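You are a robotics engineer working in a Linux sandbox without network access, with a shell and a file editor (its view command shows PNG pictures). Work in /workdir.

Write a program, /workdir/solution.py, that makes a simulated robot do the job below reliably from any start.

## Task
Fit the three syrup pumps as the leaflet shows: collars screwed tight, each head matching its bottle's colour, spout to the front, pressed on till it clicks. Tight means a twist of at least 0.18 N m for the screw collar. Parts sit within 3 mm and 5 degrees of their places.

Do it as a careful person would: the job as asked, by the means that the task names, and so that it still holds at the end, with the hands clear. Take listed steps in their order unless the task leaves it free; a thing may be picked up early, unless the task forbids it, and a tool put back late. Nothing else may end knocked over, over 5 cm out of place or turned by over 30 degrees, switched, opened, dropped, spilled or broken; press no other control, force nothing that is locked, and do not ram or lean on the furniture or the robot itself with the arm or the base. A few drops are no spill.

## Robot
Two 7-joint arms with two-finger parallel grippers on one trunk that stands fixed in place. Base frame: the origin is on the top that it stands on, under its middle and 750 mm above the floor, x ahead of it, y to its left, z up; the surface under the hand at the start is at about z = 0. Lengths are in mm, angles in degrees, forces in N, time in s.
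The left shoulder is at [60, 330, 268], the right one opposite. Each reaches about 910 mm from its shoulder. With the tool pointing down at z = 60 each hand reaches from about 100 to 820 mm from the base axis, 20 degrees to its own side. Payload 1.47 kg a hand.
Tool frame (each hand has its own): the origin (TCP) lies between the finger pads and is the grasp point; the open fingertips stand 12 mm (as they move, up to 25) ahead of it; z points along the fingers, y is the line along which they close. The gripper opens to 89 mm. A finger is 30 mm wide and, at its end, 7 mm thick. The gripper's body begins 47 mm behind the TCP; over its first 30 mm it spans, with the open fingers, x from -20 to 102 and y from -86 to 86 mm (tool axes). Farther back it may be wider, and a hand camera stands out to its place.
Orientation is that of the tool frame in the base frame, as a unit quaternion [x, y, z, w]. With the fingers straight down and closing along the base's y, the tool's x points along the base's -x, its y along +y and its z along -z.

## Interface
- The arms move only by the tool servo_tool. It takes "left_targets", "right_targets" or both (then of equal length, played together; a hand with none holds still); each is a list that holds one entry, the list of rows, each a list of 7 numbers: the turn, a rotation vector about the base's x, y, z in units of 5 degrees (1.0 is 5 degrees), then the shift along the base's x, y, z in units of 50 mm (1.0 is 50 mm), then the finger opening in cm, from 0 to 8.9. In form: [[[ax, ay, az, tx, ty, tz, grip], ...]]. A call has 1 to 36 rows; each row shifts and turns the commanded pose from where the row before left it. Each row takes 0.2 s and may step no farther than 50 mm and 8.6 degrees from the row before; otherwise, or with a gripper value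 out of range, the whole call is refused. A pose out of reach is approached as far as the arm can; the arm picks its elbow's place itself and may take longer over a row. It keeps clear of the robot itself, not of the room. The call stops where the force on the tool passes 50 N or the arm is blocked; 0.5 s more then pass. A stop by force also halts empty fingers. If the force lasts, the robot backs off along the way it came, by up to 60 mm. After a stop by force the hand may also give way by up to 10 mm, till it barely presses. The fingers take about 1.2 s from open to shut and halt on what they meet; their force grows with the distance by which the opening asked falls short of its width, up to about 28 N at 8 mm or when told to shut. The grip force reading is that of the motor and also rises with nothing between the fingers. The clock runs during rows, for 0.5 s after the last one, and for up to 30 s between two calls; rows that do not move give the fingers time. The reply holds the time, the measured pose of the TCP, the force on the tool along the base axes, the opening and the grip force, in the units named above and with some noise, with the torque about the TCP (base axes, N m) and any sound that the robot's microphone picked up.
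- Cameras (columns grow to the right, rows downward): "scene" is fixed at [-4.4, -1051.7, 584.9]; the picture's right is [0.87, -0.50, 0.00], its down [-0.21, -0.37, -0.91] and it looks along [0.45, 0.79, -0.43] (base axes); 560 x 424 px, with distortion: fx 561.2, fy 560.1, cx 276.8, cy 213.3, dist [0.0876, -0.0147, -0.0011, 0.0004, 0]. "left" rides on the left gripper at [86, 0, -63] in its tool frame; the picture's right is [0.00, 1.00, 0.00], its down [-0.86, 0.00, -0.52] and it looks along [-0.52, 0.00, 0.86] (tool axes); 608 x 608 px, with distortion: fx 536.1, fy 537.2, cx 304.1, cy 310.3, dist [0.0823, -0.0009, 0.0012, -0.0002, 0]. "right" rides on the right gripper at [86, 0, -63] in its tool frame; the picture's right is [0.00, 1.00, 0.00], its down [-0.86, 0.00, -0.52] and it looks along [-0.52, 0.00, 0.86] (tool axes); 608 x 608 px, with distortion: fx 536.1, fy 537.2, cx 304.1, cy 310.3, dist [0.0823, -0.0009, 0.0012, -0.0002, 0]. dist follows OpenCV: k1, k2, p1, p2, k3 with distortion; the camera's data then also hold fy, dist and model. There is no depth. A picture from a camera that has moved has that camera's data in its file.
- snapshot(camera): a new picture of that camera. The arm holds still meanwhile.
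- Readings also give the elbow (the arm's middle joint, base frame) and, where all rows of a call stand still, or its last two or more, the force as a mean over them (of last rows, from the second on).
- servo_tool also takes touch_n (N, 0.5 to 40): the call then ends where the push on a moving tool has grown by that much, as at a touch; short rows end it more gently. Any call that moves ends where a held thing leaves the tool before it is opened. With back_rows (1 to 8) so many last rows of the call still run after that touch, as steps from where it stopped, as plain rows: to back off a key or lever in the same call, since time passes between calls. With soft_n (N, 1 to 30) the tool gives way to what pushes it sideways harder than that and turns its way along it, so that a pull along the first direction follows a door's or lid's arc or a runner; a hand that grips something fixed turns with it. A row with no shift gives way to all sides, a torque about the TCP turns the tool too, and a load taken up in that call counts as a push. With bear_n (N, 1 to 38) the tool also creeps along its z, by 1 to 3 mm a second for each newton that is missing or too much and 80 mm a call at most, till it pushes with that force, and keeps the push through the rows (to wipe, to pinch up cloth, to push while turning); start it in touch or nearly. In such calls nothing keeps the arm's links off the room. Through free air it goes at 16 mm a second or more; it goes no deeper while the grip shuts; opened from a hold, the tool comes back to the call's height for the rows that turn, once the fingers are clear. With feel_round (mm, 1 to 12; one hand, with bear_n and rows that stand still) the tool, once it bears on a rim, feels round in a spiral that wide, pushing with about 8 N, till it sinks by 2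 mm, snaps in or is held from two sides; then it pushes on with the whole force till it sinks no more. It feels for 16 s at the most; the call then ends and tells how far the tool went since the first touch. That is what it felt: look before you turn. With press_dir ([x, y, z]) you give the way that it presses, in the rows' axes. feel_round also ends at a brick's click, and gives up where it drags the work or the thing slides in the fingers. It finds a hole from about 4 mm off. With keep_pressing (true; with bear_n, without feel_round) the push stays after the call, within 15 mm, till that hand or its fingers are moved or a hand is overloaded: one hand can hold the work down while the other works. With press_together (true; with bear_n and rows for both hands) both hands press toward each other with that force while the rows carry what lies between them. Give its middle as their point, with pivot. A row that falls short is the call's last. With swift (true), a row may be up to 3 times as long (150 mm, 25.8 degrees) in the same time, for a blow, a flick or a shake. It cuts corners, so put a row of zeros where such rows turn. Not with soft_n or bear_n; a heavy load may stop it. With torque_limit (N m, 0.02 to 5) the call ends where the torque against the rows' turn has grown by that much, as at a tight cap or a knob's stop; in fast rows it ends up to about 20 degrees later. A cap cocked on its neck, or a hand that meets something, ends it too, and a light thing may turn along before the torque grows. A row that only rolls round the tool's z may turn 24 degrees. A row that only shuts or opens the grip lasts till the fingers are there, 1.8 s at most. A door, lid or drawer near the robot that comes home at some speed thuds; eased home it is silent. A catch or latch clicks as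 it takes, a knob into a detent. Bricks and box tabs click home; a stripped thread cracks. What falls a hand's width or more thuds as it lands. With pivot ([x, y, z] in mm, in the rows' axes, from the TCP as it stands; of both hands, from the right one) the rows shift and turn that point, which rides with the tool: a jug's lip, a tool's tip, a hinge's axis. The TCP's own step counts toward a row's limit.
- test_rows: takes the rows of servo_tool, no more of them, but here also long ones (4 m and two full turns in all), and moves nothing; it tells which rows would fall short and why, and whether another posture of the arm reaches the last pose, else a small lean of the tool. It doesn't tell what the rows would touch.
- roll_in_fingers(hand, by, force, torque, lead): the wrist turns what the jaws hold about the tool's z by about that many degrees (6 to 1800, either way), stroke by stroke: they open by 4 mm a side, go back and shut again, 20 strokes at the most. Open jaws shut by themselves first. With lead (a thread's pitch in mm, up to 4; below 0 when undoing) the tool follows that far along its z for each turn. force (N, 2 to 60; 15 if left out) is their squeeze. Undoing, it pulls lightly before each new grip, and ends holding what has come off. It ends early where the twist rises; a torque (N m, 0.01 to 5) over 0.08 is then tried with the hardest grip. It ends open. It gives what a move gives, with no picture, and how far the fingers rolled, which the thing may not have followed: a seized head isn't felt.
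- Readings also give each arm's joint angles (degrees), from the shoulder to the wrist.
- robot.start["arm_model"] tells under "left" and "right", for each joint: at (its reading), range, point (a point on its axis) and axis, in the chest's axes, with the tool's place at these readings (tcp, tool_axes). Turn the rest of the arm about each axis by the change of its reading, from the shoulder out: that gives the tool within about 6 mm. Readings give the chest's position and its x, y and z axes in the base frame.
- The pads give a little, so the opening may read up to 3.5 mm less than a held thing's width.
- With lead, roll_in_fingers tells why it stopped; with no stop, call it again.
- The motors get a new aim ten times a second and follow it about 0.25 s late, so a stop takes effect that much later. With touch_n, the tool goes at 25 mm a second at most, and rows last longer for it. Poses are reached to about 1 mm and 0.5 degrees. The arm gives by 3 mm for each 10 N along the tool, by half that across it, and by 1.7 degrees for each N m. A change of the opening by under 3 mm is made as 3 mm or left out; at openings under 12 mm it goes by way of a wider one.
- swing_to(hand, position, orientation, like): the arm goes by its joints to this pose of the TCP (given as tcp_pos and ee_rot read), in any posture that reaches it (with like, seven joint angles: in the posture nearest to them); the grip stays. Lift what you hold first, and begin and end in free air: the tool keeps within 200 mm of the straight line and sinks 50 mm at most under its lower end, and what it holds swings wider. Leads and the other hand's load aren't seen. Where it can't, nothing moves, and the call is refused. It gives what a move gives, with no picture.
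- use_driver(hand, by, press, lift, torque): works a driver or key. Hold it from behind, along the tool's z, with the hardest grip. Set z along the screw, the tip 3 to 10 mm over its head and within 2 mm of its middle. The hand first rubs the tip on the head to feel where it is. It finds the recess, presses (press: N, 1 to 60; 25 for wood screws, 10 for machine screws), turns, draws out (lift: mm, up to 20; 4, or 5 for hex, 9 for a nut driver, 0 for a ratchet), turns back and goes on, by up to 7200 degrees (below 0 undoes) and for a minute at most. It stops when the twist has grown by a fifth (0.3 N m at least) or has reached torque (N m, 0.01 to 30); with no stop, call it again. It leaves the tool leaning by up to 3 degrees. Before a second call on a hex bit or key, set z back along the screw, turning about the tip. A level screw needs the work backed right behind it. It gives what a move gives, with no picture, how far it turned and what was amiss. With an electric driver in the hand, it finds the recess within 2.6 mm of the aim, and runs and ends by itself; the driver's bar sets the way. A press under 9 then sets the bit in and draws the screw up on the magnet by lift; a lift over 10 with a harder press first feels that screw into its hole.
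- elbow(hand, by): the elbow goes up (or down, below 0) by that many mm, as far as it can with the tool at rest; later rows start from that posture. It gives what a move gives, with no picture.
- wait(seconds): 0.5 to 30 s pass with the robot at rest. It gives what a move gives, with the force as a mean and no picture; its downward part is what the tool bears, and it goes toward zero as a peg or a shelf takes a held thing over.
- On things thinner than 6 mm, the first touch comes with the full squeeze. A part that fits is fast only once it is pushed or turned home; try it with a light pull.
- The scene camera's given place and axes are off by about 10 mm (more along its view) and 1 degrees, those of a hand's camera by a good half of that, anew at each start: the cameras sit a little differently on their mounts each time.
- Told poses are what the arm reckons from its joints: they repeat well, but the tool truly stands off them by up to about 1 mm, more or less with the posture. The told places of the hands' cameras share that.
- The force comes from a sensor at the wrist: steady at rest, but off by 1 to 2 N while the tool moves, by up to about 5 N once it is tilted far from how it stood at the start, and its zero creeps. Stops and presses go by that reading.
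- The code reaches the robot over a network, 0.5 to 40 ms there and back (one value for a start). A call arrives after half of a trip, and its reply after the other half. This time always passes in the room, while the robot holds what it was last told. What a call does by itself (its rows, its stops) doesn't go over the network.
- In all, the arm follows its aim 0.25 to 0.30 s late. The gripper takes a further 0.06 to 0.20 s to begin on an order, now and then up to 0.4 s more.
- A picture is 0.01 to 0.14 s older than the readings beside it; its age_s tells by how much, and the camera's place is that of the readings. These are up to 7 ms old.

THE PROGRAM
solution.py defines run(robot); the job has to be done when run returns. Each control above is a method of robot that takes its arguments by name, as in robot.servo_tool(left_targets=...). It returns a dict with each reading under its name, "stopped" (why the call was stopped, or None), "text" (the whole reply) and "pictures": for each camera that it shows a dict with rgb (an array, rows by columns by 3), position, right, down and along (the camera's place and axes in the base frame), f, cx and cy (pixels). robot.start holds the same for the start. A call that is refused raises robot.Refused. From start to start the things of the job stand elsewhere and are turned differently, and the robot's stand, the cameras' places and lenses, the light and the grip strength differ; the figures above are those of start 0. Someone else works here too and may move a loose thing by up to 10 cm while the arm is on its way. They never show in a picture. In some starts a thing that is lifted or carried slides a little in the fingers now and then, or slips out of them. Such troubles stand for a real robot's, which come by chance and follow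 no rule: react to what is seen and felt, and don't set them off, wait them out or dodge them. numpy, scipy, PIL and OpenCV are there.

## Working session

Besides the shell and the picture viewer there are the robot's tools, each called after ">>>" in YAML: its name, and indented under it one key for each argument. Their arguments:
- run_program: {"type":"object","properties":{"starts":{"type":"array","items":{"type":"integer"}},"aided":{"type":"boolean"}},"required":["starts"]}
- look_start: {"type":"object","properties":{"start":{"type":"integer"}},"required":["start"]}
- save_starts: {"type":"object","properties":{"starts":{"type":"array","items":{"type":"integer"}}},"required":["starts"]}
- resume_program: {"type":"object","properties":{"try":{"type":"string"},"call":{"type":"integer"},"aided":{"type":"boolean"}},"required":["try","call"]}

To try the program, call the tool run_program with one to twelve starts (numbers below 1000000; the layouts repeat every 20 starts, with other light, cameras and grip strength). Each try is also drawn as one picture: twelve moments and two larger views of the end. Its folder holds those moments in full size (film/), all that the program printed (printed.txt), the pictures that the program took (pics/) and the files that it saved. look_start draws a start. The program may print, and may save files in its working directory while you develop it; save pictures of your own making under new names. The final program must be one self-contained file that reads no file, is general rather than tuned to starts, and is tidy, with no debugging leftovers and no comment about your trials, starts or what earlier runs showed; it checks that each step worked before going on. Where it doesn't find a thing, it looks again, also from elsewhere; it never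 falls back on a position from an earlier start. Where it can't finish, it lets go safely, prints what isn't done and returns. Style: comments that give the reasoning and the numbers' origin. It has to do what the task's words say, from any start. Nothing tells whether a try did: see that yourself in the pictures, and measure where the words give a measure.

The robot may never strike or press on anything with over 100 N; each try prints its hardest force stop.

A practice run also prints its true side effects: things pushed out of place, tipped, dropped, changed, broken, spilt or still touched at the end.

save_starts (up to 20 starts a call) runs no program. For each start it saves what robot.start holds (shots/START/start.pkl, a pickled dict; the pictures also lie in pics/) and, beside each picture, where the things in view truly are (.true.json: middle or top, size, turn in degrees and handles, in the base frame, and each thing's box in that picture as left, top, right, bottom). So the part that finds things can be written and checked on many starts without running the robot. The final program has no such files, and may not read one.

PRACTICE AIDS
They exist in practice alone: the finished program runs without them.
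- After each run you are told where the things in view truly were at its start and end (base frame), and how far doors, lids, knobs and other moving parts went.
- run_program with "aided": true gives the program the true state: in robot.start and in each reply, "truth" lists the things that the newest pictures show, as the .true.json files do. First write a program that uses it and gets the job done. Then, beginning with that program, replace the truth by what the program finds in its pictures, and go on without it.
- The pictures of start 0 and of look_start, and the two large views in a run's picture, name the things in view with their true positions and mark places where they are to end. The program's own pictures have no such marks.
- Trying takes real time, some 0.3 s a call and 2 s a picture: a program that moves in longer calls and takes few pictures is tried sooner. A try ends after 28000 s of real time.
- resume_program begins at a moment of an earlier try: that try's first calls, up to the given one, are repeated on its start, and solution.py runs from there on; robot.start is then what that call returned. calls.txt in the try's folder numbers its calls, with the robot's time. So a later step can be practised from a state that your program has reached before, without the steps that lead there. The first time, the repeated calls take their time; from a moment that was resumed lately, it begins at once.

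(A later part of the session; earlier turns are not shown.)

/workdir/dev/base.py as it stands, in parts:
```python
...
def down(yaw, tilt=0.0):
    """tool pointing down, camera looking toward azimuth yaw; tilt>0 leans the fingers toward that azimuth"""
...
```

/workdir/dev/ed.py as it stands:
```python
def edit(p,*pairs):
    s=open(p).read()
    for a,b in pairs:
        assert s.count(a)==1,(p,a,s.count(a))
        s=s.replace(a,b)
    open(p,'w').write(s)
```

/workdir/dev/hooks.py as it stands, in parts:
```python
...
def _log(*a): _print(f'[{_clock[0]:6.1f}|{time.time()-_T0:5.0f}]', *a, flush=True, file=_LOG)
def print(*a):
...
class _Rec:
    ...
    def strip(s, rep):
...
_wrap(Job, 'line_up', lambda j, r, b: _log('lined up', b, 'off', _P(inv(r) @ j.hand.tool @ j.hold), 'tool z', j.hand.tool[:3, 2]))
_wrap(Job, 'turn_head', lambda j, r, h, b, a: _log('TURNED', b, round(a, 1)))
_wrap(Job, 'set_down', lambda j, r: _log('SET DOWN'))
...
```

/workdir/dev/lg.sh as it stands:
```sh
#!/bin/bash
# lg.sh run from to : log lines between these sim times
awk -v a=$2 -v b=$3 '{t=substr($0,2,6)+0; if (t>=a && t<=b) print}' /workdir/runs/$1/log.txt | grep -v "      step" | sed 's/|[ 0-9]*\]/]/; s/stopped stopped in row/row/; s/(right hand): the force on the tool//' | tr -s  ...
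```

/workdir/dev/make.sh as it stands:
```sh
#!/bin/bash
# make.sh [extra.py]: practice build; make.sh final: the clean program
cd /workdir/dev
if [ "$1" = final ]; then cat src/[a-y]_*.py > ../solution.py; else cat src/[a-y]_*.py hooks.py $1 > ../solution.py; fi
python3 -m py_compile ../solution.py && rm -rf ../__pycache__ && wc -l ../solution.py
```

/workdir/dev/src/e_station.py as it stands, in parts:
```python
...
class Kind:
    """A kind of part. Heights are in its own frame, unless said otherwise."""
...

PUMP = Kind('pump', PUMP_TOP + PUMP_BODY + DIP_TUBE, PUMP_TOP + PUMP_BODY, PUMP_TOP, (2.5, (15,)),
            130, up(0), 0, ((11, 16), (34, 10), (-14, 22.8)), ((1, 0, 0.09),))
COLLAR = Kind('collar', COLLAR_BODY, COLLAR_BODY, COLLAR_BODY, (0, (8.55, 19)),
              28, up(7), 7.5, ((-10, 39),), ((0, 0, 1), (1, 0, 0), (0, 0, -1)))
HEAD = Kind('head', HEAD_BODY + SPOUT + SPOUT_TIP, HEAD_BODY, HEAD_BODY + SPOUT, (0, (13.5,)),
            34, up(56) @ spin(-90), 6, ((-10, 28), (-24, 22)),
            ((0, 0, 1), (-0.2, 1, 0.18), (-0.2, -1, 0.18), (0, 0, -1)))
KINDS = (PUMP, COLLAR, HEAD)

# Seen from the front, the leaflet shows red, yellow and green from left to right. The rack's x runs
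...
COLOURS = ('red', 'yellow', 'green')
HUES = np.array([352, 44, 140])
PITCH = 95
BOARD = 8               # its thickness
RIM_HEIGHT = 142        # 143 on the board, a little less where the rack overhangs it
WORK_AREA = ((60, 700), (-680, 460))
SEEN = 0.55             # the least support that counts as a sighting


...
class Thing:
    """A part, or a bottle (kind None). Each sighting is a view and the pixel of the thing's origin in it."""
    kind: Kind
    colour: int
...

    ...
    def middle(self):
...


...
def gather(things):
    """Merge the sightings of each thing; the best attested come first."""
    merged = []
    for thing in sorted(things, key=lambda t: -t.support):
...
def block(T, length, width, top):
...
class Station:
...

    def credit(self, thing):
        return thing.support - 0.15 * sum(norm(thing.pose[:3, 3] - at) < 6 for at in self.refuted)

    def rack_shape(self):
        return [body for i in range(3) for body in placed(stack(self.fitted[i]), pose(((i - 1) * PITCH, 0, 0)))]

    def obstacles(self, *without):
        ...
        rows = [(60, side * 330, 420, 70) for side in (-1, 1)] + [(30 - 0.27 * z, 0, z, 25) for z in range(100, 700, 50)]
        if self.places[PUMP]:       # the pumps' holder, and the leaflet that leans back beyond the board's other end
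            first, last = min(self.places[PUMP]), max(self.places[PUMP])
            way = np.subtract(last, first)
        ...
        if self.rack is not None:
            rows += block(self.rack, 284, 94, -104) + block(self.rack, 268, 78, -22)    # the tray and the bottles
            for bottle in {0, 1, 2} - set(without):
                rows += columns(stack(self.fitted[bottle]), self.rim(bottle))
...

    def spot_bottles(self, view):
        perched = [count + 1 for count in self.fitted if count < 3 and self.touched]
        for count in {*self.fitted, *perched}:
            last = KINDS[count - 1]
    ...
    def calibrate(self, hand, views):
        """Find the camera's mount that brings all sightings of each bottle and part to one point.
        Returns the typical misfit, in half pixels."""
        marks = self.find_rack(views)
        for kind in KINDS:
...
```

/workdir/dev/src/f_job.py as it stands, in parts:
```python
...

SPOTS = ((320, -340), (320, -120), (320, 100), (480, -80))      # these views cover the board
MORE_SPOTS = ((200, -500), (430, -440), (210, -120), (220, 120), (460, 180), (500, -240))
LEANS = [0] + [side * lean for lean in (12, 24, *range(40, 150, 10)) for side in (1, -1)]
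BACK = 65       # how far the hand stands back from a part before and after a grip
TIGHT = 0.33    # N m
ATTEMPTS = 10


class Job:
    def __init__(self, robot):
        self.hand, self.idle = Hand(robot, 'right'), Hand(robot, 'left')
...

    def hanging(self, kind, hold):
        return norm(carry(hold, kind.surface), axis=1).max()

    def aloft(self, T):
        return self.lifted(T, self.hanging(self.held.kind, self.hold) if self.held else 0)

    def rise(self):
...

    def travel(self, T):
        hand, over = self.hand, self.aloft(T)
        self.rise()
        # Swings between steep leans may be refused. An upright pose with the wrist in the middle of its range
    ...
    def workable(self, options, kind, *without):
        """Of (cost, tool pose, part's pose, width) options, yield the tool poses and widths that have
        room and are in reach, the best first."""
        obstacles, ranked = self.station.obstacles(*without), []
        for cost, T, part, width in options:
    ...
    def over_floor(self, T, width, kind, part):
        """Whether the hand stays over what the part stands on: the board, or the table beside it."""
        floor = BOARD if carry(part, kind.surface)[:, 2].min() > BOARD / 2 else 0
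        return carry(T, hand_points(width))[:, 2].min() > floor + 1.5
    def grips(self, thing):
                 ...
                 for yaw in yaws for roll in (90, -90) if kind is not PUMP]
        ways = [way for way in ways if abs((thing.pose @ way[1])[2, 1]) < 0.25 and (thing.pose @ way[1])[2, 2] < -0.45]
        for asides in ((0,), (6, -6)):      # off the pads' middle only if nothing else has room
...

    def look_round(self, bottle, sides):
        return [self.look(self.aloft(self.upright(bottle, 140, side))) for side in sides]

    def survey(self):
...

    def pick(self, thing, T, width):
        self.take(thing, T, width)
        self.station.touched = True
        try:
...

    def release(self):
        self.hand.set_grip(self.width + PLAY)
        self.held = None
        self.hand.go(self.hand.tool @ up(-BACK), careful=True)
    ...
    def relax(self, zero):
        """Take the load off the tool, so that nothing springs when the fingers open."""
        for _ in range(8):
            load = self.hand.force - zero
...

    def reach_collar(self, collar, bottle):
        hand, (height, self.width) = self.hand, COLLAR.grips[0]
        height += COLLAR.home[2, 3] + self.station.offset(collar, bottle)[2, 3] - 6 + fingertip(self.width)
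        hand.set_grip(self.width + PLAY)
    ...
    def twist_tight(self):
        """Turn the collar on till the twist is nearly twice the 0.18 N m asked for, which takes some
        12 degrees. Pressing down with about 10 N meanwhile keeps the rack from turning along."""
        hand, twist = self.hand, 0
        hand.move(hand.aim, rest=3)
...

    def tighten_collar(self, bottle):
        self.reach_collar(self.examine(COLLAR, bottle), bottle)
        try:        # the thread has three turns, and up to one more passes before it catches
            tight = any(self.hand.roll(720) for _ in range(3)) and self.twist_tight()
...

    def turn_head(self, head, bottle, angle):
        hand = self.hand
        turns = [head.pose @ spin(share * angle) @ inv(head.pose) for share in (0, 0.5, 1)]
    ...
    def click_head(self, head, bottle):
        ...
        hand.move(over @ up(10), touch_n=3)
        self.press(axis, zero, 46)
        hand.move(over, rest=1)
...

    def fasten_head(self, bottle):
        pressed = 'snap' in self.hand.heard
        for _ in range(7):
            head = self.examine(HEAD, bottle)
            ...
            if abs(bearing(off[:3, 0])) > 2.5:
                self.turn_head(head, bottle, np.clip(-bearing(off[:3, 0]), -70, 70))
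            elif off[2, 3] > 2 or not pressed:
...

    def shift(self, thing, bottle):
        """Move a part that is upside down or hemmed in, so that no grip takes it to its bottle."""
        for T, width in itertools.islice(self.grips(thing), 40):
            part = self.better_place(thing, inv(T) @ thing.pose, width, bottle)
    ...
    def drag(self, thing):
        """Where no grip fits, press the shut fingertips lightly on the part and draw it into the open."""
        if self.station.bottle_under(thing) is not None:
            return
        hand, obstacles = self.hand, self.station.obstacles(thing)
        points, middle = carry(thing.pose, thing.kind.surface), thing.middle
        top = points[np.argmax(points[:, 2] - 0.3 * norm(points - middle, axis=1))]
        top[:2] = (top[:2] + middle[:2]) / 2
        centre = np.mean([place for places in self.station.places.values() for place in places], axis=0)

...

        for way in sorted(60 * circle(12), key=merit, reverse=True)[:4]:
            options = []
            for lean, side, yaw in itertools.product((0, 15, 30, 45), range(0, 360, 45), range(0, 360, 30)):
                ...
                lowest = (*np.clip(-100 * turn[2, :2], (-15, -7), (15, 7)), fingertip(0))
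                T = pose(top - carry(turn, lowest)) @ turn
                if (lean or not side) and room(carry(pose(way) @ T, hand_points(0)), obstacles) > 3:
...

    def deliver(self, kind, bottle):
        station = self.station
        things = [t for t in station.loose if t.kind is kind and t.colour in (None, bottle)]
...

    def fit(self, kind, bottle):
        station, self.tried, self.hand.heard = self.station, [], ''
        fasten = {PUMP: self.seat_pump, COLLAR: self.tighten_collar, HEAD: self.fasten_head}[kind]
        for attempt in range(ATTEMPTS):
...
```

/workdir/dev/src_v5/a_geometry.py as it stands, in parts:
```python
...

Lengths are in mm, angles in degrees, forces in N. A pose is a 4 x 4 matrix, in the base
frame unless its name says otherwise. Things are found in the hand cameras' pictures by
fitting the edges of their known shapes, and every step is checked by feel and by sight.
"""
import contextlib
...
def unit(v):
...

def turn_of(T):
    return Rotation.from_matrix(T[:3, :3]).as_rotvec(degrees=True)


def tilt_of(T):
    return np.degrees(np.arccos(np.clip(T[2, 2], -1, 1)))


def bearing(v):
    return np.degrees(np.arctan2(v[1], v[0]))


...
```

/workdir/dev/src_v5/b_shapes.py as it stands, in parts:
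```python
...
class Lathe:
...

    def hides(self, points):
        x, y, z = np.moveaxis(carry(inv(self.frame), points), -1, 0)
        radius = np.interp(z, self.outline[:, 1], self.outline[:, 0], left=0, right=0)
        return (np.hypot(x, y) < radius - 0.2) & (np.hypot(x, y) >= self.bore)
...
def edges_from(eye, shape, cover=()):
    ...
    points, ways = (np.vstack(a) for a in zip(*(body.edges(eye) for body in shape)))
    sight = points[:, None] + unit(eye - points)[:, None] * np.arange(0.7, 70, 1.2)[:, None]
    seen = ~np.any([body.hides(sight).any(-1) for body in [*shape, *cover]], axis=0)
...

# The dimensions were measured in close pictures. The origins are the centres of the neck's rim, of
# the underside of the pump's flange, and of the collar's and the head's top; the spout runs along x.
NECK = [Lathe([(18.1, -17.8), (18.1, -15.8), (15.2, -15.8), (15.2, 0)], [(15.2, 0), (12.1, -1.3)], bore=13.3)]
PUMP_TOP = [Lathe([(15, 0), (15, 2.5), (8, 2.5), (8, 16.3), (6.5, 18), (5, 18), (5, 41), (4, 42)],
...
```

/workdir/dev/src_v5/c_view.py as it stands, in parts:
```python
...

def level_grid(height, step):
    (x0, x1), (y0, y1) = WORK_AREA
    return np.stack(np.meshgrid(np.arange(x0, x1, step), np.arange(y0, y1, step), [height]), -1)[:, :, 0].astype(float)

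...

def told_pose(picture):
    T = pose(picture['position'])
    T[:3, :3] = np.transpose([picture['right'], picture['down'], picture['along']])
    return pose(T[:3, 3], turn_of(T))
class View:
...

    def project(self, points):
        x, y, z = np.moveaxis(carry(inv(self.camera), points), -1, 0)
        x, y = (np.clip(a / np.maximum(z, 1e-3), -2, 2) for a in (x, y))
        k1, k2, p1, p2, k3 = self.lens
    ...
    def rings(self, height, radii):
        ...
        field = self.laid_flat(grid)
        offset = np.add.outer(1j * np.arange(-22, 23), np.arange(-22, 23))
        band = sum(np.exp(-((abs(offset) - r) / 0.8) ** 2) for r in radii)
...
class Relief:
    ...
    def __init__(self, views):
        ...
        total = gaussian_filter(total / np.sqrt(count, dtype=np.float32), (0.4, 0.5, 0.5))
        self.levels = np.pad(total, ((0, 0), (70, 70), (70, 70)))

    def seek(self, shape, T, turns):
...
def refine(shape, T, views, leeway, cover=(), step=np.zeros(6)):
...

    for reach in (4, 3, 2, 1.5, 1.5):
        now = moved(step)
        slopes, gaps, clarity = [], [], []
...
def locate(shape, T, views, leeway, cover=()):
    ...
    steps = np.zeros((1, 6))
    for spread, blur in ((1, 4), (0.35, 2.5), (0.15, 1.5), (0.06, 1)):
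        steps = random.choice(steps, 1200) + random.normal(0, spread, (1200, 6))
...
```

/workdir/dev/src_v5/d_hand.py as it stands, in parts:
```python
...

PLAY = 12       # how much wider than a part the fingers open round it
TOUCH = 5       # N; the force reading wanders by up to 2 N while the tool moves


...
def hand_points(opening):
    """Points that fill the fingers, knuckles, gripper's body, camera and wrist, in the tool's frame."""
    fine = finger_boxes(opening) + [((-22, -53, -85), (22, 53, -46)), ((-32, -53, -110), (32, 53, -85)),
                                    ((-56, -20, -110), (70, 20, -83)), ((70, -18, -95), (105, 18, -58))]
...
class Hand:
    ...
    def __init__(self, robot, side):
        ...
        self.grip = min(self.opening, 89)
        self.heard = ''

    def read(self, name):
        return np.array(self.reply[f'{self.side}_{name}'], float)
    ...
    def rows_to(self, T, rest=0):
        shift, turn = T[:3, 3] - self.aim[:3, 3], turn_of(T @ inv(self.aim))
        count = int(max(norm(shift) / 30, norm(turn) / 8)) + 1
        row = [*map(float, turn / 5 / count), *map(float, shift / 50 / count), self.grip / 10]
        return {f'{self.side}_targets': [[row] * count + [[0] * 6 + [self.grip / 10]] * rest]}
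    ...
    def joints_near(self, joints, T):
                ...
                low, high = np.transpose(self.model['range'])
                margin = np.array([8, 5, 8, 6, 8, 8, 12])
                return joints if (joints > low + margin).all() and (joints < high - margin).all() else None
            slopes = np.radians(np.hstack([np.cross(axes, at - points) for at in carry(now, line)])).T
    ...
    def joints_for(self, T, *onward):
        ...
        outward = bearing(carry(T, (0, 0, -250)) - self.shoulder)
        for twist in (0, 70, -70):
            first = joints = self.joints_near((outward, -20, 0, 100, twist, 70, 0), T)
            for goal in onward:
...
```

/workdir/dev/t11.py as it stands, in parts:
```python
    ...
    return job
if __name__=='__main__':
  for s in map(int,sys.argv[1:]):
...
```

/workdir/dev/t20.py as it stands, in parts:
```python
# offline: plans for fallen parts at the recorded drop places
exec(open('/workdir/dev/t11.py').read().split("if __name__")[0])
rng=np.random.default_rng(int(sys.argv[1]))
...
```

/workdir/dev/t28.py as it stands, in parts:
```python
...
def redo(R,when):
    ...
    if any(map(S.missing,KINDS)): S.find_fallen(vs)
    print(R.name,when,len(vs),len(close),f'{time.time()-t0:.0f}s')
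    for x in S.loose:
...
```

```bash
cd /workdir/dev; python3 - <<'E'
import json
for t in json.load(open('../shots/3/pics/000_scene.true.json'))['things']: print({k:t[k] for k in t if k in('name','size','centre','yaw')})
from ed import edit
edit('src/f_job.py',
("""        if self.station.bottle_under(thing) is not None:
            return
""","""        if thing.middle[2] > 45:        # it is in the holder or on a bottle
            return
"""))
E
cat > t31.py <<'E'
# collars and heads close by the tray's side
exec(open('/workdir/dev/t11.py').read().split("if __name__")[0])
for s in map(int,sys.argv[1:]):
  for kind,d,x in ((COLLAR,64,0),(COLLAR,66,60),(COLLAR,70,-100),(HEAD,60,0),(HEAD,66,80)):
    job=setup(s); S=job.station; n=KINDS.index(kind); S.fitted=[n+1,n+1,n]
    S.loose=[t for t in S.loose if KINDS.index(t.kind)>n]
    side=-1 if S.rack[0,1]>0 else 1
    at=carry(S.rack,(x,side*d,0)); th=Thing(kind,2 if kind is HEAD else None,pose((*at[:2],kind.waits))@spin(bearing(S.rack[:3,1]*side)+60)); S.loose.append(th)
    t0=time.time(); plan=next(job.plans(th,2),None)
    print(s,kind.name,d,x,at[:2].round(),'NO PLAN' if not plan else f'lean {180-tilt_of(plan[0]):.0f} hold {(inv(plan[0])@th.pose)[:3,3]}',f'{time.time()-t0:.0f}s',flush=True)
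E
export OMP_NUM_THREADS=1 OPENBLAS_NUM_THREADS=1; (python3 t31.py 18 1 0 > o1.txt 2>&1 &); python3 t31.py 7 11 16; sleep 5; cat o1.txt
```

```text
{'name': 'syrup rack', 'centre': [376.0, -50.0, 76.0], 'size': [284.0, 94.0, 135.0], 'yaw': -91.0}
{'name': 'syrup pump', 'centre': [265.0, 182.0, 92.0], 'size': [30.0, 30.0, 160.0], 'yaw': -91.0}
{'name': 'syrup pump', 'centre': [335.0, 181.0, 92.0], 'size': [30.0, 30.0, 160.0], 'yaw': -91.0}
{'name': 'syrup pump', 'centre': [405.0, 180.0, 92.0], 'size': [30.0, 30.0, 160.0], 'yaw': -91.0}
{'name': 'screw collar', 'centre': [237.0, 33.0, 18.0], 'size': [39.0, 39.0, 20.0], 'yaw': -91.0}
{'name': 'pump head', 'centre': [307.0, -280.0, 21.0], 'size': [28.0, 66.0, 26.0], 'yaw': -71.0}
{'name': 'screw collar', 'centre': [236.0, -47.0, 18.0], 'size': [39.0, 39.0, 20.0], 'yaw': -91.0}
{'name': 'pump head', 'centre': [217.0, -261.0, 21.0], 'size': [28.0, 66.0, 26.0], 'yaw': -126.0}
{'name': 'screw collar', 'centre': [236.0, -110.0, 18.0], 'size': [39.0, 39.0, 20.0], 'yaw': -112.0}
{'name': 'pump head', 'centre': [407.0, -292.0, 21.0], 'size': [28.0, 66.0, 26.0], 'yaw': -31.0}
{'name': 'pump holder', 'centre': [335.0, 181.0, 36.0], 'size': [70.0, 210.0, 56.0], 'yaw': -91.0}
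{'name': 'short blue board', 'centre': [311.0, -49.0, 4.0], 'size': [600.0, 300.0, 8.0], 'yaw': -91.0}
{'name': 'leaflet', 'centre': [585.0, -370.0, 133.0], 'size': [420.0, 193.0, 265.0], 'yaw': -90.0}
7 collar 64 0 [ 323. -122.] lean 24 hold [-4.07  0.   14.85] 2s
7 collar 66 60 [330. -62.] lean 12 hold [-2.08 -0.   11.21] 2s
7 collar 70 -100 [ 301. -220.] NO PLAN 5s
7 head 60 0 [ 327. -123.] NO PLAN 3s
7 head 66 80 [333. -43.] NO PLAN 3s
11 collar 64 0 [425.  -4.] lean 12 hold [-8.08  0.   11.21] 4s
11 collar 66 60 [366. -15.] lean 12 hold [-2.08  0.   11.21] 2s
11 collar 70 -100 [521.  25.] lean 12 hold [-2.08 -0.   11.21] 2s
11 head 60 0 [426.  -8.] NO PLAN 3s
11 head 66 80 [346. -20.] NO PLAN 3s
16 collar 64 0 [ 298. -207.] NO PLAN 4s
16 collar 66 60 [ 316. -264.] NO PLAN 4s
16 collar 70 -100 [ 260. -114.] lean 12 hold [-2.08  0.   11.21] 2s
16 head 60 0 [ 302. -206.] NO PLAN 3s
16 head 66 80 [ 323. -283.] NO PLAN 3s
18 collar 64 0 [ 303. -203.] NO PLAN 4s
18 collar 66 60 [ 300. -263.] NO PLAN 4s
18 collar 70 -100 [ 299. -103.] lean 12 hold [-2.08  0.   11.21] 2s
18 head 60 0 [ 307. -203.] NO PLAN 3s
18 head 66 80 [ 300. -283.] NO PLAN 3s
1 collar 64 0 [356. -99.] lean 24 hold [-4.07  0.   14.85] 2s
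1 collar 66 60 [357. -39.] lean 12 hold [-2.08  0.   11.21] 2s
1 collar 70 -100 [ 345. -198.] lean 12 hold [-2.08  0.   11.21] 2s
1 head 60 0 [360. -99.] NO PLAN 3s
1 head 66 80 [358. -19.] NO PLAN 3s
0 collar 64 0 [ 310. -110.] lean 24 hold [-4.07  0.   14.85] 2s
0 collar 66 60 [ 298. -169.] lean 12 hold [-2.08  0.   11.21] 2s
0 collar 70 -100 [321. -10.] lean 24 hold [-8.85  0.   14.59] 4s
0 head 60 0 [ 314. -111.] NO PLAN 3s
0 head 66 80 [ 294. -188.] NO PLAN 3s
```

```bash
cd /workdir/dev; cat > mkres.py <<'E'
# mkres.py RUN "[2,2,1]" [stop_after] : practice build that takes the job up from a resumed moment
import sys,re,os
run,fitted=sys.argv[1:3]; text=open(f'/workdir/runs/{run}/log.txt').read()
places={k:[tuple(float(x) for x in m.split())[:2] for m in re.findall(k+r' \S+ \[(.*?)\] tilt',text)[:3]] for k in('pump','collar','head')}
open('x_res.py','w').write(f'''
_init0 = Job.__init__
def _i0(self, robot):
    robot.start = dict(robot.start); robot.start['pictures'] = {{s: robot.snapshot(camera=s)['pictures'][s] for s in ('left', 'right')}}
    if hasattr(robot, 'log'): robot.log[:] = [('start', {{}}, robot.strip(robot.start))]; robot.pic = 0
    _init0(self, robot); S = self.station
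    S.fitted = {fitted}; S.touched = True; S.places = {{k: {places}[k.name] for k in KINDS}}
Job.__init__ = _i0
''' + (f'''
_fit0 = Job.fit
def _f0(self, kind, b):
    _fit0(self, kind, b)
    if sum(self.station.fitted) >= {sys.argv[3]}: raise Trouble('TEST far enough')
Job.fit = _f0
''' if len(sys.argv)>3 else ''))
os.system('./make.sh x_res.py')
E
python3 mkres.py 025_start118 "[2,2,1]" 6; grep -n -E " 82[5-9]\.| 83[0-2]\." ../runs/025_start118/calls.txt
```

```text
1543 ../solution.py
391:391 826.0 s servo_tool
392:392 826.8 s servo_tool
393:393 828.1 s servo_tool
394:394 830.1 s servo_tool
```

>>> resume_program:
  try: "025_start118"
  call: 394
  aided: true

```text
start 118: the program ran to its end; ended at 1334 s after 195 calls; force stops 0; side effects: none; picture: runs/028_start118/film.png
truly, at the start (base frame, mm): syrup rack middle [367.0, -204.0, 76.0], turned -91.0 degrees; syrup pump middle [256.0, 28.0, 92.0], turned -91.0 degrees; syrup pump middle [326.0, 27.0, 92.0], turned -91.0 degrees; syrup pump middle [396.0, 25.0, 92.0], turned -91.0 degrees; screw collar middle [228.0, -121.0, 18.0], turned -91.0 degrees; pump head middle [317.0, -443.0, 21.0], turned -138.0 degrees; screw collar middle [227.0, -201.0, 18.0], turned -91.0 degrees; pump head middle [208.0, -415.0, 21.0], turned -126.0 degrees; screw collar middle [223.0, -262.0, 18.0], turned 165.0 degrees; pump head middle [398.0, -446.0, 21.0], turned -31.0 degrees; leaflet middle [577.0, -503.0, 133.0], turned -91.0 degrees; pump holder middle [326.0, 27.0, 36.0], turned -91.0 degrees; short blue board middle [302.0, -203.0, 4.0], turned -91.0 degrees
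truly, at the end (base frame, mm): syrup rack middle [367.0, -204.0, 76.0], turned -91.0 degrees; syrup pump middle [365.0, -300.0, 105.0], turned -109.0 degrees; syrup pump middle [366.0, -204.0, 105.0], turned -94.0 degrees; syrup pump middle [368.0, -109.0, 105.0], turned -92.0 degrees; screw collar middle [368.0, -109.0, 140.0], turned -101.0 degrees; pump head middle [317.0, -443.0, 21.0], turned -138.0 degrees; screw collar middle [365.0, -299.0, 140.0], turned -171.0 degrees; pump head middle [208.0, -415.0, 21.0], turned -126.0 degrees; screw collar middle [367.0, -204.0, 140.0], turned -113.0 degrees; pump head middle [398.0, -446.0, 21.0], turned -31.0 degrees; short blue board middle [302.0, -203.0, 4.0], turned -91.0 degrees; leaflet middle [577.0, -503.0, 133.0], turned -91.0 degrees; pump holder middle [327.0, 27.0, 36.0], turned -91.0 degrees
Green bottle: no collar is seen where the hand can take it.
Green bottle: no collar is seen where the hand can take it.
Green bottle: the collar had to be drawn into the open first.
Stopped: TEST far enough.
Not done on the red bottle: head.
Not done on the yellow bottle: head.
Not done on the green bottle: head.
```

```bash
cd /workdir/dev; ./lg.sh 028_start118 820 1400 200 | grep -v -E "pic |locate\[(spot|confirm|track)|head [0-9]" | head -60; grep "step" ../runs/028_start118/log.txt | head -8
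```

```text
[ 865.2] calibrate 0.32 [-1.96 3.41 14.14] [0.48 0.55 0.23]
[ 865.2] calibrate 0.31 [-1.64 3.42 14.48] [0.47 0.49 0.15]
[ 865.2] SURVEY rack [ 366.78 -204.22 143.46] [ 0.05 -0.53 -91.17] fitted [2, 2, 1]
[ 865.2] collar None [ 302.69 -202.26 29.02] tilt 0.0 yaw 0.0 s 0.61 n 2
[ 865.2] >>> Green bottle: no collar is seen where the hand can take it.
[ 926.2] SURVEY rack [ 366.56 -204.12 143.54] [ 0.02 -0.49 -91.2 ] fitted [2, 2, 1]
[ 926.2] collar None [ 302.59 -202.24 29.19] tilt 0.0 yaw 0.0 s 0.64 n 2
[ 926.2] >>> Green bottle: no collar is seen where the hand can take it.
[ 987.4] SURVEY rack [ 366.77 -204.17 143.77] [ 0.05 -0.6 -91.19] fitted [2, 2, 1]
[ 987.4] collar None [ 302.83 -202.36 29.68] tilt 0.0 yaw 0.0 s 0.62 n 2
[1034.6] call 76 servo_tool heard None row 1 changed [284.4, -197.7, 54.1] [-0.2, 0.3, -0.1] w 0.0 
[1041.3] press: 4 [ 284.6 -197.3 50.5] F [-0.24 -1.48 6.98] 
[1045.4] >>> Green bottle: the collar had to be drawn into the open first.
[1116.2] SURVEY rack [ 366.72 -204.17 143.68] [ 0.07 -0.56 -91.18] fitted [2, 2, 1]
[1116.2] collar None [ 268.49 -181.79 26.67] tilt 89.0 yaw -14.2 s 0.76 n 0
[1159.9] locate[take] moved [-1.08 -0.37 -1.26] [ 0.66 -0.79 -0. ] support 0.9
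[1163.7] locate[take] moved [1.97 0.2 0.79] [-0.19 -0.55 0. ] support 0.68
[1170.0] locate[check_hold] moved [-1.04 0.31 -0.89] [-0.01 0.95 -0. ] support 0.84
[1170.0] PICKED collar None [ 268.89 -182.07 27.55] tilt 90.4 yaw 173.6 s 0.76 n 0 w 37.4 tool z [ 0. -0. -1.] [ 34.4 -31.2 -0.5 167.4 -0.7 43.8 -133.5]
[1179.3] locate[check_hold] moved [-0.11 -0.03 -0.05] [ 0.07 -0.14 -0. ] support 0.81
[1182.1] locate[check_hold] moved [0.01 0. 0.01] [ 0.02 -0. -0. ] support 0.84
[1188.5] lined up 2 off [-0.29 0.04 58.63] [0.01 0.05 0.02] tool z [-0.24 0.97 -0.02]
[1191.4] call 157 servo_tool heard None row 3 changed [369.9, -317.6, 150.7] [-1.0, 0.2, -0.7] w 37.4 
[1211.6] EXAMINE collar 2 off [-0.23 0.24 8.45] [ 0.25 -0.58 -0.16] 0.75 rack yaw -90.8 | true [365.0, -299.0, 149.0] yaw -165.0 tilt 0
[1271.1] call 177 roll_in_fingers heard None stopped None [364.9, -299.3, 160.8] [-0.4, 0.5, -0.3] w 57.0 720.0 5
[1310.7] call 178 roll_in_fingers heard None stopped the twist at the wrist rose to the torque asked for [364.2, -298.6, 157.9] [-0.3, 0.1, -0.4] w 57.0 363.0 5
[1333.6] EXAMINE collar 2 off [-0.02 -0.03 -0.52] [-0.26 0. 0.01] 0.77 rack yaw -90.8 | true [365.0, -299.0, 140.0] yaw -171.0 tilt 0
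[1333.6] >>> Stopped: TEST far enough.
[1333.6] >>> Not done on the red bottle: head.
[1333.6] >>> Not done on the yellow bottle: head.
[1333.6] >>> Not done on the green bottle: head.
[1333.6] END
[1035.9| 1289]       step [ 284.5 -197.    52.8] F [-0.06  0.26  0.09] M [-0.02  0.    0.  ] 
[1037.3| 1293]       step [ 284.5 -197.3   51.2] F [0.37 0.2  1.82] M [-0.01 -0.02  0.  ] 
[1038.6| 1297]       step [ 284.6 -197.3   50.9] F [ 0.3  -0.27  3.48] M [-0.01 -0.02 -0.01] 
[1040.0| 1301]       step [ 284.6 -197.4   50.8] F [ 0.19 -0.35  3.7 ] M [-0.03 -0.03 -0.01] 
[1041.3| 1305]       step [ 284.6 -197.3   50.5] F [-0.32 -1.07  6.87] M [-0.07 -0.07 -0.01] 
[1312.1| 1784]       step [ 364.2 -298.6  157.9] F [-0.34  0.1  -0.4 ] M [-0.01 -0.06  0.02] 
[1315.5| 1798]       step [ 364.6 -298.8  157.7] F [-7.03 -1.06 11.41] M [-0.05  0.04  0.24] 
[1316.8| 1805]       step [ 364.6 -298.8  157.6] F [-7.24 -0.73 11.36] M [-0.07 -0.12  0.45] 
```

```bash
cd /workdir/dev; python3 - <<'E'
from ed import edit
edit('src/f_job.py',
("""        top = points[np.argmax(points[:, 2] - 0.3 * norm(points - middle, axis=1))]
        top[:2] = (top[:2] + middle[:2]) / 2
""","""        top = np.r_[middle[:2], points[norm((points - middle)[:, :2], axis=1) < 20, 2].max()]
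"""),
("""        for way in sorted(60 * circle(12), key=merit, reverse=True)[:4]:
""","""        for way, ahead in itertools.product(sorted(60 * circle(12), key=merit, reverse=True)[:4], (0, 12)):
"""),
("T = pose(top - carry(turn, lowest)) @ turn","T = pose(top + ahead * unit(way) - carry(turn, lowest)) @ turn"))
E
cat >> t31.py <<'E'
    if not plan:
            class Stop(Exception): pass
            def stop(*a): raise Stop
            job.pick=job.rise=stop
            for f,a in ((job.shift,(th,2)),(job.drag,(th,))):
                try: f(*a)
                except Stop: print('    ',f.__name__,th.kind.name,f'{time.time()-t0:.0f}s',job.tried[-1][:3,2:].T.round(2).ravel() if job.tried else ''); break
            else: print('    STUCK',f'{time.time()-t0:.0f}s')
E
export OMP_NUM_THREADS=1 OPENBLAS_NUM_THREADS=1; (python3 t31.py 18 1 0 > o1.txt 2>&1 &); python3 t31.py 7 11 16; sleep 25; cat o1.txt
```

```text
7 collar 64 0 [ 323. -122.] lean 24 hold [-4.07  0.   14.85] 2s
7 collar 66 60 [330. -62.] lean 12 hold [-2.08 -0.   11.21] 2s
7 collar 70 -100 [ 301. -220.] NO PLAN 5s
     drag collar 13s [   0.5    -0.5    -0.71  289.16 -221.18   54.74]
7 head 60 0 [ 327. -123.] NO PLAN 3s
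     drag head 10s [   0.5    -0.5    -0.71  303.16 -138.2    60.74]
7 head 66 80 [333. -43.] NO PLAN 3s
     drag head 11s [  0.5    0.    -0.87 315.74 -56.88  58.51]
11 collar 64 0 [425.  -4.] lean 12 hold [-8.08  0.   11.21] 5s
11 collar 66 60 [366. -15.] lean 12 hold [-2.08  0.   11.21] 2s
11 collar 70 -100 [521.  25.] lean 12 hold [-2.08 -0.   11.21] 2s
11 head 60 0 [426.  -8.] NO PLAN 3s
     drag head 9s [ -0.    -0.5   -0.87 398.51  -1.8   61.79]
11 head 66 80 [346. -20.] NO PLAN 3s
     drag head 9s [  0.35  -0.35  -0.87 335.14  -7.35  61.79]
16 collar 64 0 [ 298. -207.] NO PLAN 5s
     drag collar 15s [   0.5    -0.5    -0.71  279.47 -192.21   50.1 ]
16 collar 66 60 [ 316. -264.] NO PLAN 5s
     drag collar 16s [   0.      0.71   -0.71  304.13 -276.42   50.1 ]
16 collar 70 -100 [ 260. -114.] lean 12 hold [-2.08  0.   11.21] 2s
16 head 60 0 [ 302. -206.] NO PLAN 3s
     drag head 9s [   0.5    -0.5    -0.71  290.15 -214.87   56.1 ]
16 head 66 80 [ 323. -283.] NO PLAN 3s
     drag head 9s [   0.      0.5    -0.87  319.15 -307.16   58.51]
18 collar 64 0 [ 303. -203.] NO PLAN 4s
     drag collar 12s [   0.5    -0.5    -0.71  290.95 -204.25   54.74]
18 collar 66 60 [ 300. -263.] NO PLAN 5s
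     drag collar 12s [   0.5    -0.5    -0.71  287.9  -264.2    54.74]
18 collar 70 -100 [ 299. -103.] lean 12 hold [-2.08  0.   11.21] 2s
18 head 60 0 [ 307. -203.] NO PLAN 3s
     drag head 9s [   0.5    -0.5    -0.71  285.52 -220.     60.74]
18 head 66 80 [ 300. -283.] NO PLAN 3s
     drag head 9s [   0.      0.71   -0.71  290.19 -310.73   56.1 ]
1 collar 64 0 [356. -99.] lean 24 hold [-4.07  0.   14.85] 2s
1 collar 66 60 [357. -39.] lean 12 hold [-2.08  0.   11.21] 2s
1 collar 70 -100 [ 345. -198.] lean 12 hold [-2.08  0.   11.21] 2s
1 head 60 0 [360. -99.] NO PLAN 3s
     drag head 9s [   0.5     0.     -0.87  344.05 -114.21   58.51]
1 head 66 80 [358. -19.] NO PLAN 3s
     drag head 9s [  0.5    0.    -0.87 342.24 -34.    58.51]
0 collar 64 0 [ 310. -110.] lean 24 hold [-4.07  0.   14.85] 2s
0 collar 66 60 [ 298. -169.] lean 12 hold [-2.08  0.   11.21] 2s
0 collar 70 -100 [321. -10.] lean 24 hold [-8.85  0.   14.59] 5s
0 head 60 0 [ 314. -111.] NO PLAN 3s
     drag head 9s [   0.71    0.     -0.71  294.58 -115.11   60.74]
0 head 66 80 [ 294. -188.] NO PLAN 3s
     drag head 9s [   0.5    -0.5    -0.71  270.29 -203.71   60.74]
```

```bash
cd /workdir/dev; grep -h -B8 -A3 -E "passed|force on the tool|50" ../runs/025_start56/log.txt | grep -E "step|press|call" | grep -B8 -A3 -E "call .*(snap|passed)" | sed 's/|[ 0-9]*\]/]/' | tr -s ' ' | cut -c1-200 | tail -50; grep -h "press: 46" ../runs/0{19,22,23,25}_*/log.txt | sed 's/.*F \[//' | awk '{print $3, $4, $5}' | sort -n | tr '\n' ';'
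```

```text
[1635.9] pic 148 (call 810)
[1642.4] pic 149 (call 813)
[1652.5] call 819 servo_tool heard None stopped stopped in row 1 (right hand): the force on the tool changed [359.0, -185.2, 227.5] [-1.0, -0.2, 0.1] w 0.0 
[1653.9] step [ 359. -185.1 227.5] F [-2.61 -1.13 3.75] M [-0.01 -0.05 -0.02] 
[1655.2] step [ 359.1 -185. 227.5] F [-4.28 -1.78 7.64] M [-0.03 0.03 -0.03] 
[1656.6] step [ 358.9 -185. 227.4] F [-2.84 -1.28 10.28] M [-0.05 0.01 -0.02] 
[1658.0] step [ 358.9 -184.8 227.4] F [-4.13 -1.8 13.93] M [-0.08 0.05 -0.03] 
[1659.3] step [ 359. -185. 226.8] F [-4.4 -1.13 16.83] M [-0.04 0.09 -0.02] 
[1660.7] call 825 servo_tool heard snap stopped None [358.7, -185.2, 223.6] [-2.8, -0.3, 13.0] w 0.0 
[1660.7] step [ 358.7 -185.2 223.6] F [-2.64 -0.21 13.02] M [ 0.01 -0.03 -0.01] snap
[1660.7] press: 46 [ 358.7 -185.2 223.6] F [-1.92 -0.01 13.46] snap
[1671.7] pic 150 (call 832)
--
[1774.3] step [ 389.4 -274.5 228.6] F [-3.62 0.26 10.42] M [ 0.02 -0.02 -0.02] 
[1775.6] step [ 389.5 -274.4 228.5] F [-5.08 0.08 14.19] M [ 0.01 0.03 -0.02] 
[1777.0] step [ 389.6 -274.5 228.5] F [-4.61 -0.62 16.93] M [-0.04 0.01 -0.02] 
[1778.4] step [ 389.5 -274.7 228.2] F [-5.31 0.07 20.1 ] M [ 0.02 0.06 -0.01] 
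[1779.7] step [ 389.4 -274.5 228. ] F [-6.03 0.31 22.25] M [ 0.02 0.09 -0.02] 
[1781.1] step [ 389.3 -274.3 227.7] F [-5.57 -0.44 25.15] M [-0.02 0.09 -0.01] 
[1782.5] step [ 388.9 -274.6 227.1] F [-5. -0.21 27.96] M [-0.01 0.04 -0.03] 
[1783.8] step [ 388.9 -274.7 226.9] F [-5.16 -0.01 29.59] M [-0.01 0.05 -0.03] 
[1784.9] call 909 servo_tool heard snap stopped stopped in row 3 (right hand): the force on the tool passed [388.5, -274.7, 223.2] [-0.8, 0.0, -0.4] w 0.0 
[1784.9] step [ 388.5 -274.7 223.2] F [-4.42 -0.36 29.75] M [-0.02 -0.14 -0.01] snap
[1784.9] press: 46 [ 388.5 -274.7 223.2] F [-3.61 -0.09 30.56] snap
[1795.9] pic 159 (call 916)
0.05] snap ;1.14] snap ;1.77] snap ;11.93] snap ;12.18] snap ;12.73] snap ;12.75] snap ;12.78] snap ;13.25] snap ;13.46] snap ;14.05] snap ;14.39] snap ;14.5 ] snap;14.58] snap ;14.82] snap ;14.89] snap ;14.95] snap ;15.18] snap ;15.4 ] snap;15.45] snap ;15.54] snap ;15.87] snap ;15.88] snap ;15.92] snap ;16.01] snap ;17.16] snap ;17.56] snap ;17.74] snap ;17.75] snap ;18.01] snap ;18.2 ] snap;18.45] snap ;18.74] snap ;18.97] snap ;19.17] snap ;19.23] snap ;19.29] snap ;19.47] snap ;20.33] snap ;21.64] snap ;21.66] snap ;21.72] snap ;22.01] snap ;22.26] snap ;22.84] snap ;23.12] snap ;23.23] snap ;23.51] snap ;23.59] snap ;23.65] snap ;24.64] snap ;24.91] snap ;25.09] snap ;25.1 ] snap;25.32] snap ;25.35] snap ;25.42] snap ;25.5 ] snap;25.94] snap ;26.26] snap ;26.33] snap ;26.88] snap ;27.17] snap ;30.56] snap ;30.69] snap ;
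```

```bash
cd /workdir/dev; cp -r src src_v6; python3 - <<'E'
from ed import edit
edit('src/a_geometry.py',
('''Lengths are in mm, angles in degrees, forces in N. A pose is a 4 x 4 matrix, in the base
frame unless its name says otherwise. Things are found in the hand cameras' pictures by
fitting the edges of their known shapes, and every step is checked by feel and by sight.
''','''The right hand does the job; the left arm only gets out of its way. Things are found in the hand
camera's pictures by fitting the edges of their known shapes, and every step is checked by feel
and by sight. When a check fails, the hand puts down what it holds, looks everything over again
and carries on from what it sees, so a part that was moved or dropped is fetched where it is.

Lengths are in mm, angles in degrees, forces in N. A pose is a 4 x 4 matrix, in the base frame
unless said otherwise.
'''),
('''def turn_of(T):
''','''def turn_of(T):
    """The pose's rotation vector."""
'''),
('''def tilt_of(T):
''','''def tilt_of(T):
    """The angle between the pose's z and straight up."""
'''),
('''def bearing(v):
''','''def bearing(v):
    """The vector's direction about z, from x."""
'''))
edit('src/b_shapes.py',
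('''    def hides(self, points):
''','''    def hides(self, points):
        """Which points lie inside the body."""
'''),
('''    sight = points[:, None] + unit''','''    # Walk from each point toward the eye, in steps finer than any wall, till all of the shape is passed.
    sight = points[:, None] + unit'''),
('''# The dimensions were measured in close pictures. The origins are the centres of the neck's rim, of
# the underside of the pump's flange, and of the collar's and the head's top; the spout runs along x.
''','''# The parts' dimensions, as measured in close-ups of the hand camera. The origins are the centres of the
# neck's rim, of the underside of the pump's flange, and of the collar's and the head's top. The spout
# runs along x.
'''))
edit('src/c_view.py',
('''def level_grid(height, step):
''','''def level_grid(height, step):
    """Points all over the work area at this height, as an image of x, y and z."""
'''),
('''def told_pose(picture):
''','''def told_pose(picture):
    """The camera's pose as the robot tells it, with its rounded axes made square again."""
'''),
('''    def project(self, points):
''','''    def project(self, points):
        """The pixels of these points, by OpenCV's lens model."""
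'''),
('''        offset = np.add.outer(''','''        # A template of edges that run round its middle; the widest ring sought has a radius of 19 mm.
        offset = np.add.outer('''),
('''        self.levels = np.pad(total, ((0, 0), (70, 70), (70, 70)))
''','''        # The margin of 70 cells is for a pump, which reaches 118 mm from its origin.
        self.levels = np.pad(total, ((0, 0), (70, 70), (70, 70)))
'''),
('''    for reach in (4, 3, 2, 1.5, 1.5):
''','''    for reach in (4, 3, 2, 1.5, 1.5):       # pixels within which an edge is sought
'''),
('''    for spread, blur in ((1, 4)''','''    # Each round scatters poses more narrowly round the best of the last, and scores them on sharper edges.
    for spread, blur in ((1, 4)'''))
edit('src/d_hand.py',
('''PLAY = 12       # how much wider than a part the fingers open round it
TOUCH = 5       # N; the force reading wanders by up to 2 N while the tool moves
''','''PLAY = 12       # how much wider than a part the fingers open round it: 6 mm a side covers all errors of sight
TOUCH = 5       # a push that counts as a touch; the force reading wanders by up to 2 N while the tool moves
'''),
('''    """Points that fill the fingers, knuckles, gripper's body, camera and wrist, in the tool's frame."""
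''','''    """Points that fill the fingers, the gripper's body, the camera and the wrist, in the tool's frame.
    The sizes are measured in pictures of one hand taken by the other."""
'''),
('''        self.heard = ''

''','''        self.heard = ''         # the sounds since this was last cleared

'''),
('''        count = int(max(norm(shift) / 30, norm(turn) / 8)) + 1
''','''        count = int(max(norm(shift) / 30, norm(turn) / 8)) + 1      # a row may step 50 mm and 8.6 degrees
'''),
('''                margin = np.array([8, 5, 8, 6, 8, 8, 12])
''','''                margin = np.array([8, 5, 8, 6, 8, 8, 12])       # for the small corrections that follow a plan
'''),
('''        for twist in (0, 70, -70):
''','''        for twist in (0, 70, -70):      # of the forearm; a steeply leaning tool needs it turned
'''))
edit('src/e_station.py',
('''PUMP = Kind('pump', PUMP_TOP + PUMP_BODY + DIP_TUBE, PUMP_TOP + PUMP_BODY, PUMP_TOP, (2.5, (15,)),
            130, up(0), 0, ((11, 16), (34, 10), (-14, 22.8)), ((1, 0, 0.09),))
COLLAR = Kind('collar', COLLAR_BODY, COLLAR_BODY, COLLAR_BODY, (0, (8.55, 19)),
              28, up(7), 7.5, ((-10, 39),), ((0, 0, 1), (1, 0, 0), (0, 0, -1)))
HEAD = Kind('head', HEAD_BODY + SPOUT + SPOUT_TIP, HEAD_BODY, HEAD_BODY + SPOUT, (0, (13.5,)),
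            34, up(56) @ spin(-90), 6, ((-10, 28), (-24, 22)),
            ((0, 0, 1), (-0.2, 1, 0.18), (-0.2, -1, 0.18), (0, 0, -1)))
KINDS = (PUMP, COLLAR, HEAD)
''','''# The numbers follow from the shapes above. A collar runs down 7.5 mm of thread, and a head clicks 6 mm
# below where it first holds on the stem.
PUMP = Kind('pump', whole=PUMP_TOP + PUMP_BODY + DIP_TUBE, waiting=PUMP_TOP + PUMP_BODY, fitted=PUMP_TOP,
            ring=(2.5, (15,)), waits=130, home=up(0), perch=0,
            grips=((11, 16), (34, 10), (-14, 22.8)), rests=((1, 0, 0.09),))
COLLAR = Kind('collar', whole=COLLAR_BODY, waiting=COLLAR_BODY, fitted=COLLAR_BODY,
              ring=(0, (8.55, 19)), waits=28, home=up(7), perch=7.5,
              grips=((-10, 39),), rests=((0, 0, 1), (1, 0, 0), (0, 0, -1)))
HEAD = Kind('head', whole=HEAD_BODY + SPOUT + SPOUT_TIP, waiting=HEAD_BODY, fitted=HEAD_BODY + SPOUT,
            ring=(0, (13.5,)), waits=34, home=up(56) @ spin(-90), perch=6,
            grips=((-10, 28), (-24, 22)), rests=((0, 0, 1), (-0.2, 1, 0.18), (-0.2, -1, 0.18), (0, 0, -1)))
KINDS = (PUMP, COLLAR, HEAD)        # in the leaflet's order
'''),
('''HUES = np.array([352, 44, 140])
PITCH = 95
BOARD = 8               # its thickness
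RIM_HEIGHT = 142        # 143 on the board, a little less where the rack overhangs it
WORK_AREA = ((60, 700), (-680, 460))
SEEN = 0.55             # the least support that counts as a sighting
''','''HUES = np.array([352, 44, 140])     # of these colours, in degrees
PITCH = 95              # from one bottle's neck to the next
BOARD = 8               # its thickness
RIM_HEIGHT = 142        # 143 on the board, a little less where the rack overhangs it
WORK_AREA = ((60, 700), (-680, 460))        # x and y: the table before the robot, as far as the right hand reaches
SEEN = 0.55             # the least support for a sighting; a true fit has about 0.75, a chance likeness under 0.5
'''),
('''    """A part, or a bottle (kind None). Each sighting is a view and the pixel of the thing's origin in it."""
''','''    """A part, or a bottle (kind None). Its support is the share of its edges that the pictures bear out.
    Each sighting is a view and the pixel of the thing's origin in it."""
'''),
('''    """Merge the sightings of each thing; the best attested come first."""
''','''    """Merge the sightings of each thing; the best attested come first. Two things can't stand closer
    than a head's width, 28 mm."""
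'''),
('''    def credit(self, thing):
''','''    def credit(self, thing):
        """Its support, less for each time that the hand came there in vain."""
'''),
('''    def rack_shape(self):
''','''    def rack_shape(self):
        """The three necks with what is fitted on them, in the rack's frame."""
'''),
('''        if self.places[PUMP]:       # the pumps' holder, and the leaflet that leans back beyond the board's other end
''','''        # The pumps' holder is 70 wide and 56 high. The leaflet, 265 high, leans back behind the board's
        # other end; all the space that it may take there is kept clear.
        if self.places[PUMP]:
'''),
('''            rows += block(self.rack, 284, 94, -104) + block(self.rack, 268, 78, -22)    # the tray and the bottles
''','''            rows += block(self.rack, 284, 94, -104) + block(self.rack, 268, 78, -22)    # the tray, the bottles' bodies
'''),
('''    def spot_bottles(self, view):
''','''    def spot_bottles(self, view):
        """Bottles, found by the rings of their neck or topmost part, and told by the colour of their shoulder."""
'''),
('''        """Find the camera's mount that brings all sightings of each bottle and part to one point.
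        Returns the typical misfit, in half pixels."""
''','''        """Find the camera's mount that brings all sightings of each bottle and part to one point. The told
        mount may be off by some 15 mm and 1 degree. Returns the typical misfit, in half pixels."""
'''))
edit('src/f_job.py',
('''SPOTS = ((320, -340), (320, -120), (320, 100), (480, -80))      # these views cover the board
MORE_SPOTS = ((200, -500), (430, -440), (210, -120), (220, 120), (460, 180), (500, -240))
LEANS = [0] + [side * lean for lean in (12, 24, *range(40, 150, 10)) for side in (1, -1)]
BACK = 65       # how far the hand stands back from a part before and after a grip
TIGHT = 0.33    # N m
ATTEMPTS = 10


class Job:
''','''# Where the camera looks. A view from 470 mm is 530 mm wide, so the first four cover the board with much
# overlap; the others reach the work area's margins and see behind the rack.
SPOTS = ((320, -340), (320, -120), (320, 100), (480, -80))
MORE_SPOTS = ((200, -500), (430, -440), (210, -120), (220, 120), (460, 180), (500, -240))
LEANS = [0] + [side * lean for lean in (12, 24, *range(40, 150, 10)) for side in (1, -1)]
BACK = 65       # how far the hand stands back before and after a grip: enough to clear a pump's stem (42)
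TIGHT = 0.33    # N m; nearly twice the 0.18 asked for, which covers the error of the wrist's reading
ATTEMPTS = 10   # for each part; one that has fallen badly may take several moves


class Job:
    """The plan and the handling."""

'''),
('''    def hanging(self, kind, hold):
''','''    def hanging(self, kind, hold):
        """How far a part, held so, stands out from the TCP."""
'''),
('''    def aloft(self, T):
''','''    def aloft(self, T):
        """The pose T, lifted as far as the hand and what it now holds need."""
'''),
('''    def travel(self, T):
''','''    def travel(self, T):
        """Go up, over everything, and carefully down to T."""
'''),
('''        room and are in reach, the best first."""
''','''        room and are in reach, the best first. Costs are on a scale on which a millimetre less of room,
        under 20, counts 1; a pose that was tried twice is left out."""
'''),
('''        """Whether the hand stays over what the part stands on: the board, or the table beside it."""
''','''        """Whether the hand stays clear of what the part stands on: the board, or the table beside it."""
'''),
('''        ways = [way for way in ways if abs''','''        # The closing line has to be within 15 degrees of level, and the tool within 63 of straight down.
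        ways = [way for way in ways if abs'''),
('''    def look_round(self, bottle, sides):
''','''    def look_round(self, bottle, sides):
        """Pictures from over a bottle, with the camera on each of these sides."""
'''),
('''    def pick(self, thing, T, width):
''','''    def pick(self, thing, T, width):
        """Take a part, lift it and see that it has come along."""
'''),
('''    def release(self):
''','''    def release(self):
        """Open the fingers and draw them back the way they came."""
'''),
('''        """Take the load off the tool, so that nothing springs when the fingers open."""
''','''        """Take the load off the tool, so that nothing springs when the fingers open. The arm gives 0.3 mm
        for each newton along the tool and half that across; a little less is taken back, lest it hunt."""
'''),
('''    def reach_collar(self, collar, bottle):
''','''    def reach_collar(self, collar, bottle):
        """Bring the open fingers round a collar on its bottle, with the tool on the bottle's axis."""
'''),
('''        """Turn the collar on till the twist is nearly twice the 0.18 N m asked for, which takes some
        12 degrees. Pressing down with about 10 N meanwhile keeps the rack from turning along."""
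''','''        """Turn the collar on in small steps till the wrist reads a twist of TIGHT, which takes some 12 degrees.
        Pressing down by 5 mm meanwhile, with about 10 N, keeps the rack from turning along."""
'''),
('''    def tighten_collar(self, bottle):
''','''    def tighten_collar(self, bottle):
        """Screw the collar down. One that is tight while it still stands high is cross-threaded."""
'''),
('''    def turn_head(self, head, bottle, angle):
''','''    def turn_head(self, head, angle):
        """Turn a head on its stem."""
'''),
("self.turn_head(head, bottle, np.clip","self.turn_head(head, np.clip"),
("self.press(axis, zero, 46)","self.press(axis, zero, 48)"),
('''    def fasten_head(self, bottle):
''','''    def fasten_head(self, bottle):
        """Turn and press the head till it is seen home: well within the 3 mm and 5 degrees allowed."""
'''),
('''    def shift(self, thing, bottle):
        """Move a part that is upside down or hemmed in, so that no grip takes it to its bottle."""
''','''    # ------------------------------------------------------------ parts that can't be taken as they lie

    def shift(self, thing, bottle):
        """Move a part that is upside down or hemmed in, so that no grip takes it to its bottle. Having
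        moved it, this ends the attempt like any trouble, so that the next begins by looking."""
'''),
('''        """Where no grip fits, press the shut fingertips lightly on the part and draw it into the open."""
''','''        """Where no grip fits, press the shut fingertips lightly on the part and draw it 60 mm into the open.
        This too ends the attempt."""
'''),
('''    def deliver(self, kind, bottle):
''','''    # ------------------------------------------------------------ the whole

    def deliver(self, kind, bottle):
        """Bring a part of this kind onto the bottle, unless one sits there already."""
'''),
('''    def fit(self, kind, bottle):
''','''    def fit(self, kind, bottle):
        """Deliver and fasten one part, starting over from a fresh look after any trouble."""
'''))
edit('hooks.py',("lambda j, r, h, b, a: _log('TURNED', b, round(a, 1))","lambda j, r, h, a: _log('TURNED', h.colour, round(a, 1))"))
E
./make.sh final; awk 'length>120' ../solution.py | wc -l;  awk 'length>120 {print FILENAME": "FNR": "length}' src/*.py; python3 -m pyflakes ../solution.py 2>&1 | head
```

```text
1497 ../solution.py
5
src/c_view.py: 102: 126
src/d_hand.py: 27: 123
src/e_station.py: 113: 125
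src/e_station.py: 207: 121
src/f_job.py: 76: 122
python3.13: No module named pyflakes
```

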